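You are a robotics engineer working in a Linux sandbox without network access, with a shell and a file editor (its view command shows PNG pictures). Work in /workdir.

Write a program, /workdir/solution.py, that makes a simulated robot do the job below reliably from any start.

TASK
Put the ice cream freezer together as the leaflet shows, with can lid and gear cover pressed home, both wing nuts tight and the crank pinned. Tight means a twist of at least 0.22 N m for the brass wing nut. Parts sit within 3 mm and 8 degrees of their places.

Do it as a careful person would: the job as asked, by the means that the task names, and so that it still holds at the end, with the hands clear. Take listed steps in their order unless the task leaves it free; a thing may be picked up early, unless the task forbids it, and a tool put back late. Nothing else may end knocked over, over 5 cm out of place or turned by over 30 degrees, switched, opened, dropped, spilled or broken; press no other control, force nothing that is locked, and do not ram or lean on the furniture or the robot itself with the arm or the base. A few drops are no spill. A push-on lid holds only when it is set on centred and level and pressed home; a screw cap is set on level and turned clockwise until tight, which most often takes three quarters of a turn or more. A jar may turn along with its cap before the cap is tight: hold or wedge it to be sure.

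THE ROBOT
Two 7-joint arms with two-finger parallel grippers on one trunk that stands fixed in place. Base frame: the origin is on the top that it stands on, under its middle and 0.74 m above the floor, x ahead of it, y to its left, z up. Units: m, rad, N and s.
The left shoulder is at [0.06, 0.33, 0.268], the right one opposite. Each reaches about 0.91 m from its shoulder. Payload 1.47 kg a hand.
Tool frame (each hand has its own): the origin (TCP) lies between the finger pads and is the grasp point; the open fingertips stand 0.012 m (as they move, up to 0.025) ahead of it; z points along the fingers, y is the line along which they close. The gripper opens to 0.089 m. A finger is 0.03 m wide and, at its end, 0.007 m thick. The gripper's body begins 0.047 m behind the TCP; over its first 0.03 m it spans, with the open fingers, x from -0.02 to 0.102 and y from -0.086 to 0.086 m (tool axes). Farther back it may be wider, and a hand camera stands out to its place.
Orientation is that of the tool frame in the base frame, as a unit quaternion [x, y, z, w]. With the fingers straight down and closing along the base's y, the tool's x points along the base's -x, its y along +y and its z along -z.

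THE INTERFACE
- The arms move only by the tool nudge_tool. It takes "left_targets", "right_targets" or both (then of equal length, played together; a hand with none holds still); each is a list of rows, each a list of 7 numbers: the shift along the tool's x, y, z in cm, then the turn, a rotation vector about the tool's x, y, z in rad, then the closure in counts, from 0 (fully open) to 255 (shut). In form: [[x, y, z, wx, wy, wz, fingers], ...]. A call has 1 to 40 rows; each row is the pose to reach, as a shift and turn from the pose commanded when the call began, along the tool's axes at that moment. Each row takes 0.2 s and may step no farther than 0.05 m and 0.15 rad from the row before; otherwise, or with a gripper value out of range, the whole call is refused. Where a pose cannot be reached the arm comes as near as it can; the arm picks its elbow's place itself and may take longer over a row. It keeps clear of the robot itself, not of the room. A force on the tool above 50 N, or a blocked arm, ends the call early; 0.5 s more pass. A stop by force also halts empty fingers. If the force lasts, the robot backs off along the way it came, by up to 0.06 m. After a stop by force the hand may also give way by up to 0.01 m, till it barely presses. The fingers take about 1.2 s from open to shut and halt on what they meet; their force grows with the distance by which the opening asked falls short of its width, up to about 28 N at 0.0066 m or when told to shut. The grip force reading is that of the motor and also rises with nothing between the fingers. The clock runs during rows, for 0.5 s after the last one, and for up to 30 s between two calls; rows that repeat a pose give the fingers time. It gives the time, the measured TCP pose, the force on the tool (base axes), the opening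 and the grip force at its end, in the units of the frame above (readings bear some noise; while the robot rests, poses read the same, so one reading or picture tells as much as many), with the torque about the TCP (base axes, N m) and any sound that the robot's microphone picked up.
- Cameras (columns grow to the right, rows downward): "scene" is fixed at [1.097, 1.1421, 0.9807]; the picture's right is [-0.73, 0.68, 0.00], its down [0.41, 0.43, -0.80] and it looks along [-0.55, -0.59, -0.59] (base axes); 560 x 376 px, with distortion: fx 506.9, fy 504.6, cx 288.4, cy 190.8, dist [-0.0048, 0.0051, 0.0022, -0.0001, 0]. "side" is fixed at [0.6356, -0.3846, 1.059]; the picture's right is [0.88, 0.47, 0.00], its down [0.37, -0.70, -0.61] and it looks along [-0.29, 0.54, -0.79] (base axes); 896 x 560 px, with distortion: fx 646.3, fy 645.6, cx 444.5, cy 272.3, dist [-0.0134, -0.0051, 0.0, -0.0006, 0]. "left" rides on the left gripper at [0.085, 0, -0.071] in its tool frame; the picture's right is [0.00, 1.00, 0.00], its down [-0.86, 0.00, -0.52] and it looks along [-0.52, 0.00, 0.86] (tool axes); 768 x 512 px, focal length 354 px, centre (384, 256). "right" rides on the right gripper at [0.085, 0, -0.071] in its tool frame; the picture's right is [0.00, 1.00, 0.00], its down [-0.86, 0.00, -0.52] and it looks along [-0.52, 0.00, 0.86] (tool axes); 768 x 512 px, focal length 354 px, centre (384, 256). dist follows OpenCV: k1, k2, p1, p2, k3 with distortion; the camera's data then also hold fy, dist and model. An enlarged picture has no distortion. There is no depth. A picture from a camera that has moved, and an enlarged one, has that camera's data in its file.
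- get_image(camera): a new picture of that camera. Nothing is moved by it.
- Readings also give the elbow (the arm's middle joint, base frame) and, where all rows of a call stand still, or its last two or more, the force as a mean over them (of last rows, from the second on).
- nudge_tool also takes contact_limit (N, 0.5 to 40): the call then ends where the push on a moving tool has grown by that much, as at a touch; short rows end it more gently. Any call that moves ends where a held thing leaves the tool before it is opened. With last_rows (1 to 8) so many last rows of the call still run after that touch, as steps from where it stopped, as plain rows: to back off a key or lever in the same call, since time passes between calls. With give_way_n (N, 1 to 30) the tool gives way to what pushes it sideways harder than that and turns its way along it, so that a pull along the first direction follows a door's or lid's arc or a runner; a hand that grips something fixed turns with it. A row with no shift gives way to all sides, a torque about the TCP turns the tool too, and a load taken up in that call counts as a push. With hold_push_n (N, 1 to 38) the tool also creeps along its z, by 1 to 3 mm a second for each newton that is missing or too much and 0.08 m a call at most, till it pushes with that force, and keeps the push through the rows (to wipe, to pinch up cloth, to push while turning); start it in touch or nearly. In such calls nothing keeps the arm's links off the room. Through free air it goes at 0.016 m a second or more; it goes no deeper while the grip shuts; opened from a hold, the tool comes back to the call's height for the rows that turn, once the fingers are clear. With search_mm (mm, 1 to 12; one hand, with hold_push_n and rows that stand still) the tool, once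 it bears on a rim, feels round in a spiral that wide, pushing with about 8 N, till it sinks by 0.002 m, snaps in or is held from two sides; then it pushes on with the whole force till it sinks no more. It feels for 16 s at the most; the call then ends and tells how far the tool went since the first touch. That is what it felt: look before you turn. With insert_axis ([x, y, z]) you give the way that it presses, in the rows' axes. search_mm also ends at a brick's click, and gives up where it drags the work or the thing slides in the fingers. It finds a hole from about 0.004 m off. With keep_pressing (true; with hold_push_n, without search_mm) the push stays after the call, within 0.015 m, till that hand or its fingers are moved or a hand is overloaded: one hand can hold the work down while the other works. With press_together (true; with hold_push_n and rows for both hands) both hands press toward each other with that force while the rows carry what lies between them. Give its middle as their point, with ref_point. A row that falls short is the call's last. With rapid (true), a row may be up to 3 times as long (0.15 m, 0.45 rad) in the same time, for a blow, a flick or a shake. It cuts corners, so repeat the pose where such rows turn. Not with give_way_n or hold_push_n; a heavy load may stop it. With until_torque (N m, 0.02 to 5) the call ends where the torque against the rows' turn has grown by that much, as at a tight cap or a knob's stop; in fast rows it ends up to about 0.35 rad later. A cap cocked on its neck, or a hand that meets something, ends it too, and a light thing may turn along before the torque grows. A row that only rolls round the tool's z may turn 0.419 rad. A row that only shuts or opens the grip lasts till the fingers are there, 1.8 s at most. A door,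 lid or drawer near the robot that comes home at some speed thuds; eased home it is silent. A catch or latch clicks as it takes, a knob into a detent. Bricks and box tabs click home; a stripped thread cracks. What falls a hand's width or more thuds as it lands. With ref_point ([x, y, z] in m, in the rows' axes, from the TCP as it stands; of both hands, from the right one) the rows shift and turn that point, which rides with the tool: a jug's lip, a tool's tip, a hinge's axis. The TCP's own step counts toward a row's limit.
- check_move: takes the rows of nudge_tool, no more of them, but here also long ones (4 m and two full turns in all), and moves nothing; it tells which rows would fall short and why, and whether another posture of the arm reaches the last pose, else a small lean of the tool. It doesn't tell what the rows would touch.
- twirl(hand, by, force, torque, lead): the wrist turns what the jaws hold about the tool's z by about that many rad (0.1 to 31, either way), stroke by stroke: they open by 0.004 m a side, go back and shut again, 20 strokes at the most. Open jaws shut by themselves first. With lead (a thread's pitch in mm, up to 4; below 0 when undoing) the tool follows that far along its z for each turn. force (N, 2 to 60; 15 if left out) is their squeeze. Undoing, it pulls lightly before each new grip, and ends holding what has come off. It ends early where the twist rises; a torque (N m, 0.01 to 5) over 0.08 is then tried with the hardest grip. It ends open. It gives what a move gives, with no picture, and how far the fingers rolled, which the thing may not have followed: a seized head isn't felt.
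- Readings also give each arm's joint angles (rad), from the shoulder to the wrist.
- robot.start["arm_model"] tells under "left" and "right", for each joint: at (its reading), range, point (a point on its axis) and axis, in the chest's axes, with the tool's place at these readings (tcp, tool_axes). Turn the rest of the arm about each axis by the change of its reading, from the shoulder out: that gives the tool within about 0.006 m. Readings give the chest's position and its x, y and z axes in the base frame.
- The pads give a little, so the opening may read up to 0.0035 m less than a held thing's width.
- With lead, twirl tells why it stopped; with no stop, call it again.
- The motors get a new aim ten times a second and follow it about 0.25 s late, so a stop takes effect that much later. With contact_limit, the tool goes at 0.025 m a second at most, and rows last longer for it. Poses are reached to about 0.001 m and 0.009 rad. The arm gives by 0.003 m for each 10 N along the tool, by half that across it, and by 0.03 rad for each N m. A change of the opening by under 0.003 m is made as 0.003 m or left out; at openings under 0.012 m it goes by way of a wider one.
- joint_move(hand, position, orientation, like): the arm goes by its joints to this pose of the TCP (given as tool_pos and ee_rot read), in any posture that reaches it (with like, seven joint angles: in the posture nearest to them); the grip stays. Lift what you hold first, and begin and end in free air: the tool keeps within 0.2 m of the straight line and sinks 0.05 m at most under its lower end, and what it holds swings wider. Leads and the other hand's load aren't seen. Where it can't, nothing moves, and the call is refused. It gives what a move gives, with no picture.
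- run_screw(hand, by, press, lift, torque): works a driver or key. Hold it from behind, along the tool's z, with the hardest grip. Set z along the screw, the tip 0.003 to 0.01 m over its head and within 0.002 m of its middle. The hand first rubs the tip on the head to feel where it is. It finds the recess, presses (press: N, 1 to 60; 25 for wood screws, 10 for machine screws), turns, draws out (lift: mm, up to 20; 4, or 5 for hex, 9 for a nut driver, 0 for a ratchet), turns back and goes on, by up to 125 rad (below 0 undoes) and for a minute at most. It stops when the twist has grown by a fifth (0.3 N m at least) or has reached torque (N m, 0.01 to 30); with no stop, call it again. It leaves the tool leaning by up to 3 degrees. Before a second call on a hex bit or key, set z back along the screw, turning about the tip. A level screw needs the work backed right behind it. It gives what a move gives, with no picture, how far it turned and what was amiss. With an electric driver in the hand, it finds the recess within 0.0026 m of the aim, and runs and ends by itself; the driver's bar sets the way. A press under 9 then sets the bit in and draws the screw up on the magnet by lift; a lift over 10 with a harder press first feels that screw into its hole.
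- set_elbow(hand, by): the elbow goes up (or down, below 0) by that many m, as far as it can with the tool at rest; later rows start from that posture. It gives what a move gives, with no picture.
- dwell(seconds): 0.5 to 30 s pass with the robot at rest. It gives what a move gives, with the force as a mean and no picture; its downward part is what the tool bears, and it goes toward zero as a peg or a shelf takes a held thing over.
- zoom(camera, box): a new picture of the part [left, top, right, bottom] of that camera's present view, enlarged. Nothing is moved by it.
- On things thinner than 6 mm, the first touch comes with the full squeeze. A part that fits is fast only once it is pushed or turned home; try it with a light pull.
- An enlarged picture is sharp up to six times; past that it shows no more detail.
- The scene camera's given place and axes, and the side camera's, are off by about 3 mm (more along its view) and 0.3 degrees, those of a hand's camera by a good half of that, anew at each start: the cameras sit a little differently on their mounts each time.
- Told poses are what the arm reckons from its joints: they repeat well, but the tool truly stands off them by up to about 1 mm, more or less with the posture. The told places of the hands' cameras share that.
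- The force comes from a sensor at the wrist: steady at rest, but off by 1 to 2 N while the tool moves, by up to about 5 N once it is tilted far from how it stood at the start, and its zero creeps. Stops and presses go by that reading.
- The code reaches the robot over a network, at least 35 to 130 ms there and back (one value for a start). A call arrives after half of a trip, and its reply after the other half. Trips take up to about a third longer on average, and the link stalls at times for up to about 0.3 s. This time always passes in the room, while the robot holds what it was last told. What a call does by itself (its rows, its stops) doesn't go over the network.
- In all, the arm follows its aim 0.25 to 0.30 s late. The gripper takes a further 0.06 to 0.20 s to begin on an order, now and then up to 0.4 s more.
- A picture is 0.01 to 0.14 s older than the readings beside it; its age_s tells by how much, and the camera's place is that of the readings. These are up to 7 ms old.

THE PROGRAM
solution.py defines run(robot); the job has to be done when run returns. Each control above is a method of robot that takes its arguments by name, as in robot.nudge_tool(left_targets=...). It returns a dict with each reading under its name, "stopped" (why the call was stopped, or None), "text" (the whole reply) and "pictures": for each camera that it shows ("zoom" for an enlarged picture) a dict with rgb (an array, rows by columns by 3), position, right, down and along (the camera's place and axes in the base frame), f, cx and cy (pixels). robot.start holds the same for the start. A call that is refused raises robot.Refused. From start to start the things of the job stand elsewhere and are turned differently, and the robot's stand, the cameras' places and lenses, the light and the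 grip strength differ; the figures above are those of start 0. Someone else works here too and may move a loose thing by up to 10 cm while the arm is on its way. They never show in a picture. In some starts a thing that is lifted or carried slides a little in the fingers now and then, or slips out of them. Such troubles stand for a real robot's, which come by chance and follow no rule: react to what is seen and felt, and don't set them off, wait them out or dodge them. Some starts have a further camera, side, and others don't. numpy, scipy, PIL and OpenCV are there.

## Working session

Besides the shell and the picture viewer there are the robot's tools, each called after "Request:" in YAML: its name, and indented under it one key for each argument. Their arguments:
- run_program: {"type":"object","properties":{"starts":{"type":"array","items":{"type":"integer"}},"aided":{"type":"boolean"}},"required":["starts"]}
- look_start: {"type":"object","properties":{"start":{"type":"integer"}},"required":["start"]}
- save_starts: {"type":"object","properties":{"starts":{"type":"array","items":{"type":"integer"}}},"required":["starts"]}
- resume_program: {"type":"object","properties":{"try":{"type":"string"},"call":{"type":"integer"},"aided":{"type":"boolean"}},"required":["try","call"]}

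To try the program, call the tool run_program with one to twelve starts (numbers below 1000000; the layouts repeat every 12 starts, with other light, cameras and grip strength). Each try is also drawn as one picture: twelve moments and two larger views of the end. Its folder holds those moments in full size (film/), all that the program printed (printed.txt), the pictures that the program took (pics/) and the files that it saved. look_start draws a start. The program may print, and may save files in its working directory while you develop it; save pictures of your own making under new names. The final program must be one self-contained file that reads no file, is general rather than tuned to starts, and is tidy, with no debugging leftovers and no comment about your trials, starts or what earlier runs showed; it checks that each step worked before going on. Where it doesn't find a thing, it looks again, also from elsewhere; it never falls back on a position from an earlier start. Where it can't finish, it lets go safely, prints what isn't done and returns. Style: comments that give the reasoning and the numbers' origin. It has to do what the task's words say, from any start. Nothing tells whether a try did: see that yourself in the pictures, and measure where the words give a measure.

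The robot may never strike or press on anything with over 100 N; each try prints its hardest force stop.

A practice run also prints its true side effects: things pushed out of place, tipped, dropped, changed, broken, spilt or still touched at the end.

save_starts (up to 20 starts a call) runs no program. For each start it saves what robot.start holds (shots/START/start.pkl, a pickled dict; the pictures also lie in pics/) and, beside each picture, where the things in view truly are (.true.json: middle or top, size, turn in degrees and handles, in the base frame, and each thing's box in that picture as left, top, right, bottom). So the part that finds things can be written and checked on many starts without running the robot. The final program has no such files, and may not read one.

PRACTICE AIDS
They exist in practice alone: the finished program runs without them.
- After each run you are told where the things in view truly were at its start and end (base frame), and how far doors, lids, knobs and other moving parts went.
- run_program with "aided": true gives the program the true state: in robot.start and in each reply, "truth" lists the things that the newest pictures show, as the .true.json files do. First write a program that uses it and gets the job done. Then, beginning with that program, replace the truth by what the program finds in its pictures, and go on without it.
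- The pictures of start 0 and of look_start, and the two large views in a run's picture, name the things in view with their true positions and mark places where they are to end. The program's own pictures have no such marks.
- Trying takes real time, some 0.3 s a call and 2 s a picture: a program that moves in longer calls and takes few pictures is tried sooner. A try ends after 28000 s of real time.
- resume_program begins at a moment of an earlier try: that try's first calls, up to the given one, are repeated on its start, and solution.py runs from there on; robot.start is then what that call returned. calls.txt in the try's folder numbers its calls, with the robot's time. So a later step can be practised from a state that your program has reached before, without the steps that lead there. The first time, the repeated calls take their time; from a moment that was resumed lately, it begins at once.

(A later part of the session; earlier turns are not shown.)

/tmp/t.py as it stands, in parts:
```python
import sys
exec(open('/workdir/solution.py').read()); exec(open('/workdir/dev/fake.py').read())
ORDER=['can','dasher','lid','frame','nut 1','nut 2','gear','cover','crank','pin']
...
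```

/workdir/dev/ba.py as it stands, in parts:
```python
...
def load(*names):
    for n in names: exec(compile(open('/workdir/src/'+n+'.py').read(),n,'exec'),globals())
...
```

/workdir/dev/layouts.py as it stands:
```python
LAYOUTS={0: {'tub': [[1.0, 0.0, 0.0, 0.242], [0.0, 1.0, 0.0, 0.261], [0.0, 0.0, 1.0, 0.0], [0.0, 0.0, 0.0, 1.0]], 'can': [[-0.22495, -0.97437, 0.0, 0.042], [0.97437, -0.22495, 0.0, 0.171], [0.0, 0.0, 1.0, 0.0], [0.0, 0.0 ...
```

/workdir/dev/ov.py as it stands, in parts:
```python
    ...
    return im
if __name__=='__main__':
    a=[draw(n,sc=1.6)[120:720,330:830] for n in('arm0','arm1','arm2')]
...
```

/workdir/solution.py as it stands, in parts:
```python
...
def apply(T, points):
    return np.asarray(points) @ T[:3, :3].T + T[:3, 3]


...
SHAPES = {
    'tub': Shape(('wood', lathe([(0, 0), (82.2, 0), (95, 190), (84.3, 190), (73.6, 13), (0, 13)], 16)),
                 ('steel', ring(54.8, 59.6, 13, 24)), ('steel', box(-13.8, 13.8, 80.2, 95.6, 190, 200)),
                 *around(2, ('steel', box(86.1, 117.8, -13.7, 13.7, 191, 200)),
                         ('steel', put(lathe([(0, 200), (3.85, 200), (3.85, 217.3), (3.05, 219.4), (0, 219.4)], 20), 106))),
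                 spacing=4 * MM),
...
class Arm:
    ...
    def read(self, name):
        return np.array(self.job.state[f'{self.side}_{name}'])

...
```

View /tmp/m.png

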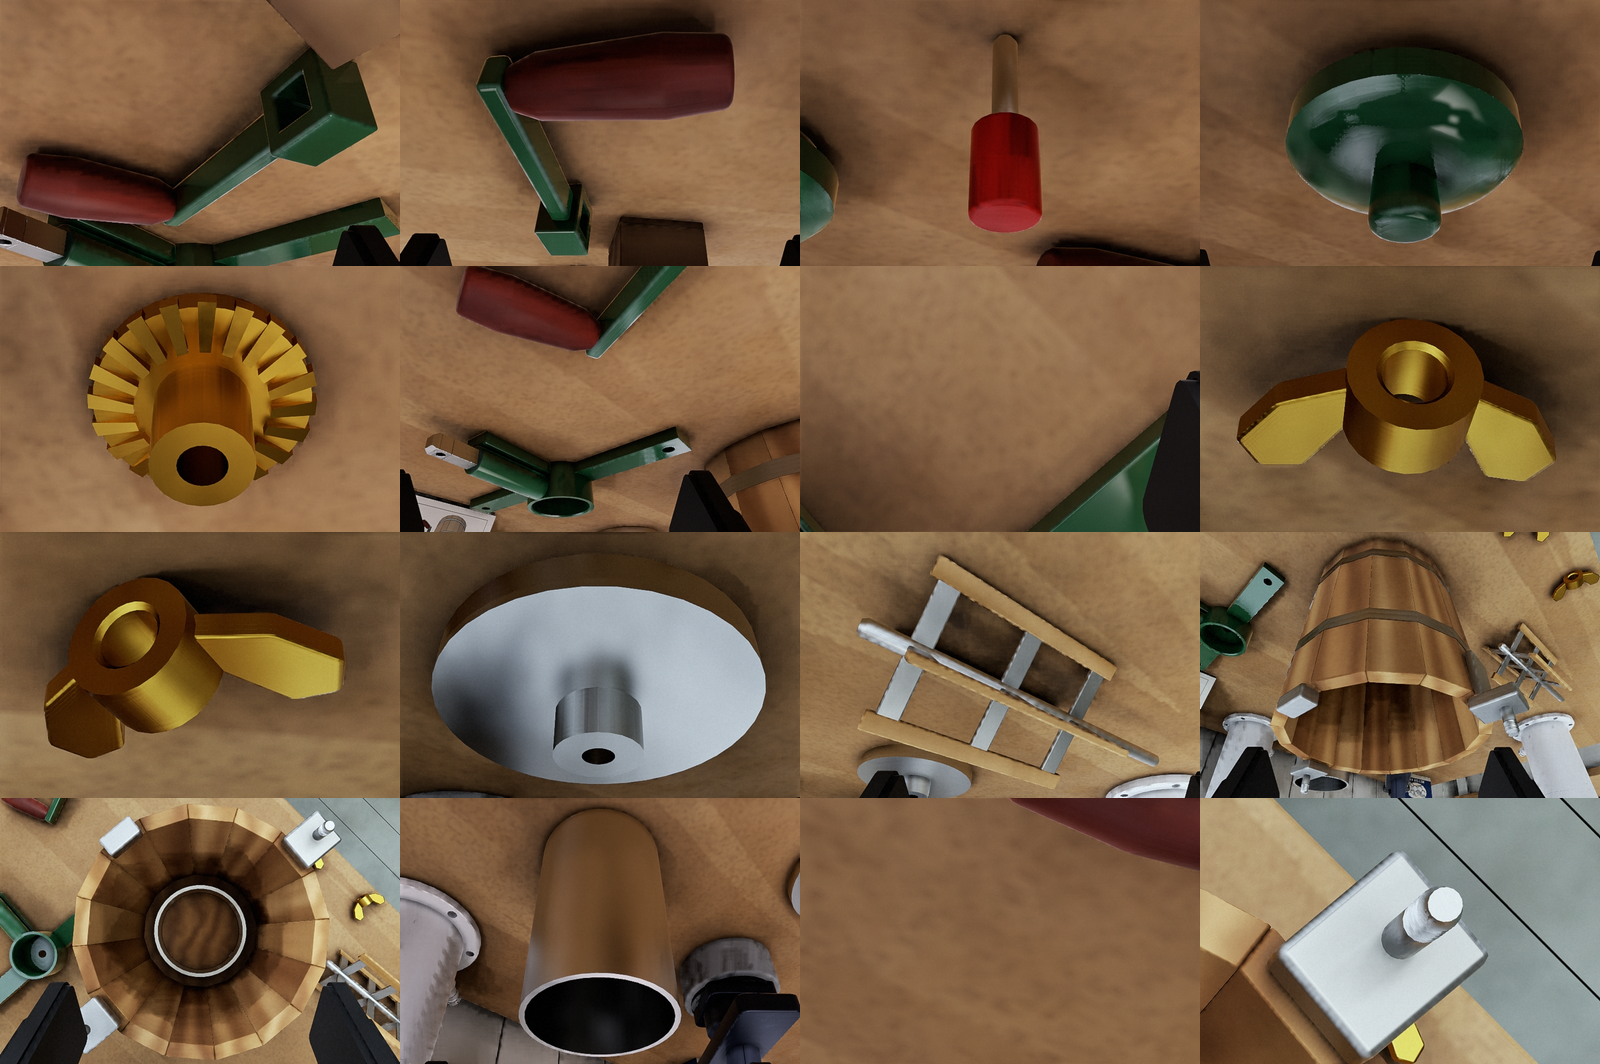

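```bash
cd /workdir; df -h . | tail -1; ls runs/008_start6/pics | head -8; cat build.py; cat dev/ba.py | head -50; python3 - <<'E'
import pickle
s=pickle.load(open('shots/0/start.pkl','rb'))
print(s.keys()); print(s['text'][:1500]); print({k:(v if k!='rgb' else v.shape) for k,v in s['pictures']['scene'].items()})
import json; print(json.load(open('shots/0/pics/000_side.true.json')) if 0 else '')
E
ls shots/0 shots/0/pics; head -c 900 shots/0/pics/*side*true.json
```

```text
/dev/vda        252G  1.9G   80G   3% /
000_left.json
000_left.png
000_right.json
000_right.png
000_scene.json
000_scene.png
000_side.json
000_side.png
import sys,glob
# build.py            -> the final program;  build.py dev/x.py ... -> with development code appended
parts=sorted(glob.glob('/workdir/src/*.py'))
open('/workdir/solution.py','w').write(''.join(open(p).read() for p in parts)+''.join('\n\n'+open(p).read() for p in sys.argv[1:]))
import sys,json,pickle,glob,os
import numpy as np, cv2
np.set_printoptions(precision=3,suppress=True,linewidth=170)
def load(*names):
    for n in names: exec(compile(open('/workdir/src/'+n+'.py').read(),n,'exec'),globals())
load('a_geom','c_vision')
def pic(name):
    j=json.load(open(name+'.json')); j['rgb']=cv2.imread(name+'.png')[...,::-1].copy(); return j
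def outline_idx(shape,T,view,count):
    eye = apply(inv(T), view.eye)
    facing = np.einsum('ijk,ik->ij', shape.sides, eye - shape.ends[:, 0]) > 0
    idx=np.flatnonzero((facing[:, 0] != facing[:, 1]) | (facing.any(1) & shape.sharp))
    idx=idx[(view.depth(apply(T, shape.ends[idx])) > .02).all(1)]; ends=shape.ends[idx]
    pixels = view.project(apply(T, ends)); run = np.r_[0, np.cumsum(norm(pixels[:, 1] - pixels[:, 0]) + 1e-6)]
    at = np.arange(1, run[-1], max(2., run[-1] / (6 * count))); k = np.searchsorted(run, at) - 1
    t=((at - run[k]) / (run[k + 1] - run[k])); P=ends[k,0]+(ends[k,1]-ends[k,0])*t[:,None]
    m=np.flatnonzero(view.inside(view.project(apply(T,P)))); m=m[::max(1,len(m)//(2*count))]; m=m[view.sees(apply(T,P[m]),[(shape,T)])]
    return idx[k[m]],t[m]
def ba(builders,dims,free,obs,poses,cams,psig,csig=(.002,.003),reaches=(8,6,4,3,2.5,2,2),count=300,minc=10,verbose=True):
    """obs: (pic, camkey, builder key, pose key, blockers)"""
    p0={k:v.copy() for k,v in poses.items()}; d0=dict(dims)
    ix={}; n=0
    for k in cams: ix['c',k]=n; n+=6
    for k in poses: ix['p',k]=n; n+=6
    for k in free: ix['d',k]=n; n+=1
    views=[View(o[0]) for o in obs]; told=[v.pose.copy() for v in views]
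    for reach in reaches:
        S={k:b(dims) for k,b in builders.items()}; D={}
        for k,b in builders.items():
            for f in free:
                s=b({**dims,f:dims[f]+.01})
                if s.ends.shape!=S[k].ends.shape: print('topology',f); continue
                d=(s.ends-S[k].ends)/.01
                if np.abs(d).max()>1e-9: D[k,f]=d
        H=np.zeros((n,n)); g=np.zeros(n); stats=[]
        for o,v,t0 in zip(obs,views,told):
            v.pose=t0@cams[o[1]]; v.eye=v.pose[:3,3]; v.blockers=o[4] if len(o)>4 else []; s=S[o[2]]; T=poses[o[3]]
            k,t=outline_idx(s,T,v,count)
            if len(k)<5: stats.append((0,0)); continue
            al=s.ends[k,1]-s.ends[k,0]; e=Edges(v,T,s.ends[k,0]+al*t[:,None],unit(al),T[:3,3])
            off,con=e.nearest(reach,max(1,reach/4)); way=e.jacobian[:,:3]
            A=np.zeros((len(k),n)); i=ix['p',o[3]]; A[:,i:i+6]=e.jacobian
            i=ix['c',o[1]]; Rc=v.pose[:3,:3]; A[:,i:i+3]=-way@Rc; A[:,i+3:i+6]=-np.cross(e.points-v.eye,way)@Rc
            for f in free:
                if (o[2],f) in D: d=D[o[2],f][k]; A[:,ix['d',f]]=np.einsum('ij,ij->i',way@T[:3,:3],d[:,0]+(d[:,1]-d[:,0])*t[:,None])
            w=(con>minc)*con/(con+25)/(1+(off/(reach/2.5))**2)**2/(reach/3)**2/10
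            H+=(A.T*w)@A; g+=(A.T*w)@off; ok=(con>minc)&(abs(off)<1.5); stats.append((ok.mean(),np.sqrt((off[ok]**2).mean()) if ok.any() else 0))
        for k in cams:
            i=ix['c',k]; s=np.repeat(csig,3); H[range(i,i+6),range(i,i+6)]+=1/s**2; g[i:i+6]-=np.r_[cams[k][:3,3],rotvec(cams[k])]/s**2
        for k in poses:
dict_keys(['stopped', 'text', 'time_s', 'left_tool_pos', 'left_ee_rot', 'left_wrist_force', 'left_ft_torque', 'left_width', 'left_grasp_force', 'left_joint angles', 'left_elbow', 'right_tool_pos', 'right_ee_rot', 'right_wrist_force', 'right_ft_torque', 'right_width', 'right_grasp_force', 'right_joint angles', 'right_elbow', 'chest position', 'chest axes', 'pictures', 'arm_model'])
time_s: 0.0
left_tool_pos: [0.3636, 0.4788, 0.4034]
left_ee_rot: [-0.002, 1.0, 0.0, -0.001]
left_wrist_force: [0.0, 0.0, 0.0]
left_ft_torque: [0.0, 0.0, 0.0]
left_width: 0.0888
left_grasp_force: 0.0
left_joint angles: [-0.321, -0.436, -0.096, 1.955, -0.042, 1.623, 2.733]
left_elbow: [-0.014, 0.311, 0.556]
right_tool_pos: [0.5496, -0.3299, 0.3573]
right_ee_rot: [0.0, 1.0, 0.001, 0.0]
right_wrist_force: [0.0, 0.0, 0.0]
right_ft_torque: [0.0, 0.0, 0.0]
right_width: 0.0888
right_grasp_force: 0.1
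right_joint angles: [-1.838, -0.454, 1.504, 1.599, 0.454, 1.574, 2.803]
right_elbow: [0.1441, -0.223, 0.533]
chest position: [-0.0002, -0.0, 0.2679]
chest axes: [[1.0, 0.0, 0.0], [0.0, 1.0, 0.0], [0.0, 0.0, 1.0]]
{'position': array([1.097 , 1.1421, 0.9807]), 'right': array([-0.7293,  0.6842,  0.    ]), 'down': array([ 0.4071,  0.434 , -0.8037]), 'along': array([-0.5498, -0.5862, -0.595 ]), 'f': 506.9, 'cx': 288.4, 'cy': 190.8, 'fy': 504.6, 'dist': array([-0.0048,  0.0051,  0.0022, -0.0001,  0.    ]), 'model': 'radial', 'age_s': 0.038, 'rgb': (376, 560, 3)}

shots/0:
pics
start.pkl

shots/0/pics:
000_left.json
000_left.png
000_left.true.json
000_right.json
000_right.png
000_right.true.json
000_scene.json
000_scene.png
000_scene.true.json
000_side.json
000_side.png
000_side.true.json
{"time_s": 0.0, "things": [{"name": "ice cream tub", "centre": [0.242, 0.261, 0.11], "size": [0.189, 0.236, 0.219], "yaw": 90.0, "tilt": 0, "foot_top_z": [0.0, 0.219], "box": [359, 199, 483, 336]}, {"name": "cream can", "centre": [0.042, 0.171, 0.078], "size": [0.096, 0.096, 0.155], "yaw": 103.0, "tilt": 0, "foot_top_z": [0.0, 0.155], "box": [274, 226, 339, 314]}, {"name": "ice cream dasher", "centre": [0.411, 0.138, 0.032], "size": [0.064, 0.064, 0.206], "yaw": -89.0, "tilt": 90, "foot_top_z": [0.0, 0.064], "box": [444, 324, 509, 425]}, {"name": "gear frame", "centre": [0.265, 0.463, 0.016], "size": [0.166, 0.238, 0.032], "yaw": 90.0, "tilt": 0, "foot_top_z": [0.0, 0.032], "box": [471, 205, 521, 280]}, {"name": "bevel gear", "centre": [0.39, 0.649, 0.013], "size": [0.045, 0.043, 0.026], "yaw": -170.0, "tilt": 0, "foot_top_z": [0.0, 0.026], "box": [553, 192, 574, 210]}, {"name": "freezer
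```

```bash
cd /workdir; python3 build.py dev/layouts.py dev/common.py >/dev/null; cat > /tmp/map.py <<'E'
exec(open('/workdir/solution.py').read()); exec(open('/workdir/dev/fake.py').read())
COL={'wood':(40,90,150),'steel':(200,200,200),'green':(40,140,40),'brass':(0,200,230),'red':(30,30,220),'dark':(20,20,20)}
def draw(places,title='',arms=None):
    im=np.full((330,520,3),60,np.uint8)
    def px(p): return np.stack([(p[...,1]+.42)*380,(p[...,0]+.22)*380*-1+330],-1)[...,:].astype(int)*[-1,1]+[520,0]
    for n,T in places.items():
        S=SHAPES[n]; F=apply(T,S.faces)
        for k in np.argsort(F[:,:,2].max(1)): cv2.fillConvexPoly(im,px(F[k]).astype(np.int32),COL[S.colours[k]])
    for y in(.33,-.33): cv2.circle(im,tuple(map(int,px(np.array([.06,y])))),int(.063*380),(255,255,255),1)
    cv2.circle(im,tuple(map(int,px(np.array([0,0.])))),int(.05*380),(255,100,100),1)
    cv2.putText(im,title,(5,20),0,.7,(255,255,255)); return im
if __name__=='__main__':
    ims=[draw({k:np.array(T) for k,T in LAYOUTS[s].items()},str(s)) for s in range(12)]
    cv2.imwrite('/tmp/m.png',np.vstack([np.hstack(ims[i:i+3]) for i in(0,3,6,9)]))
E
python3 /tmp/map.py; cp /tmp/map.py dev/map.py; cp /tmp/t.py dev/feas.py
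```

```text
(no output)
```

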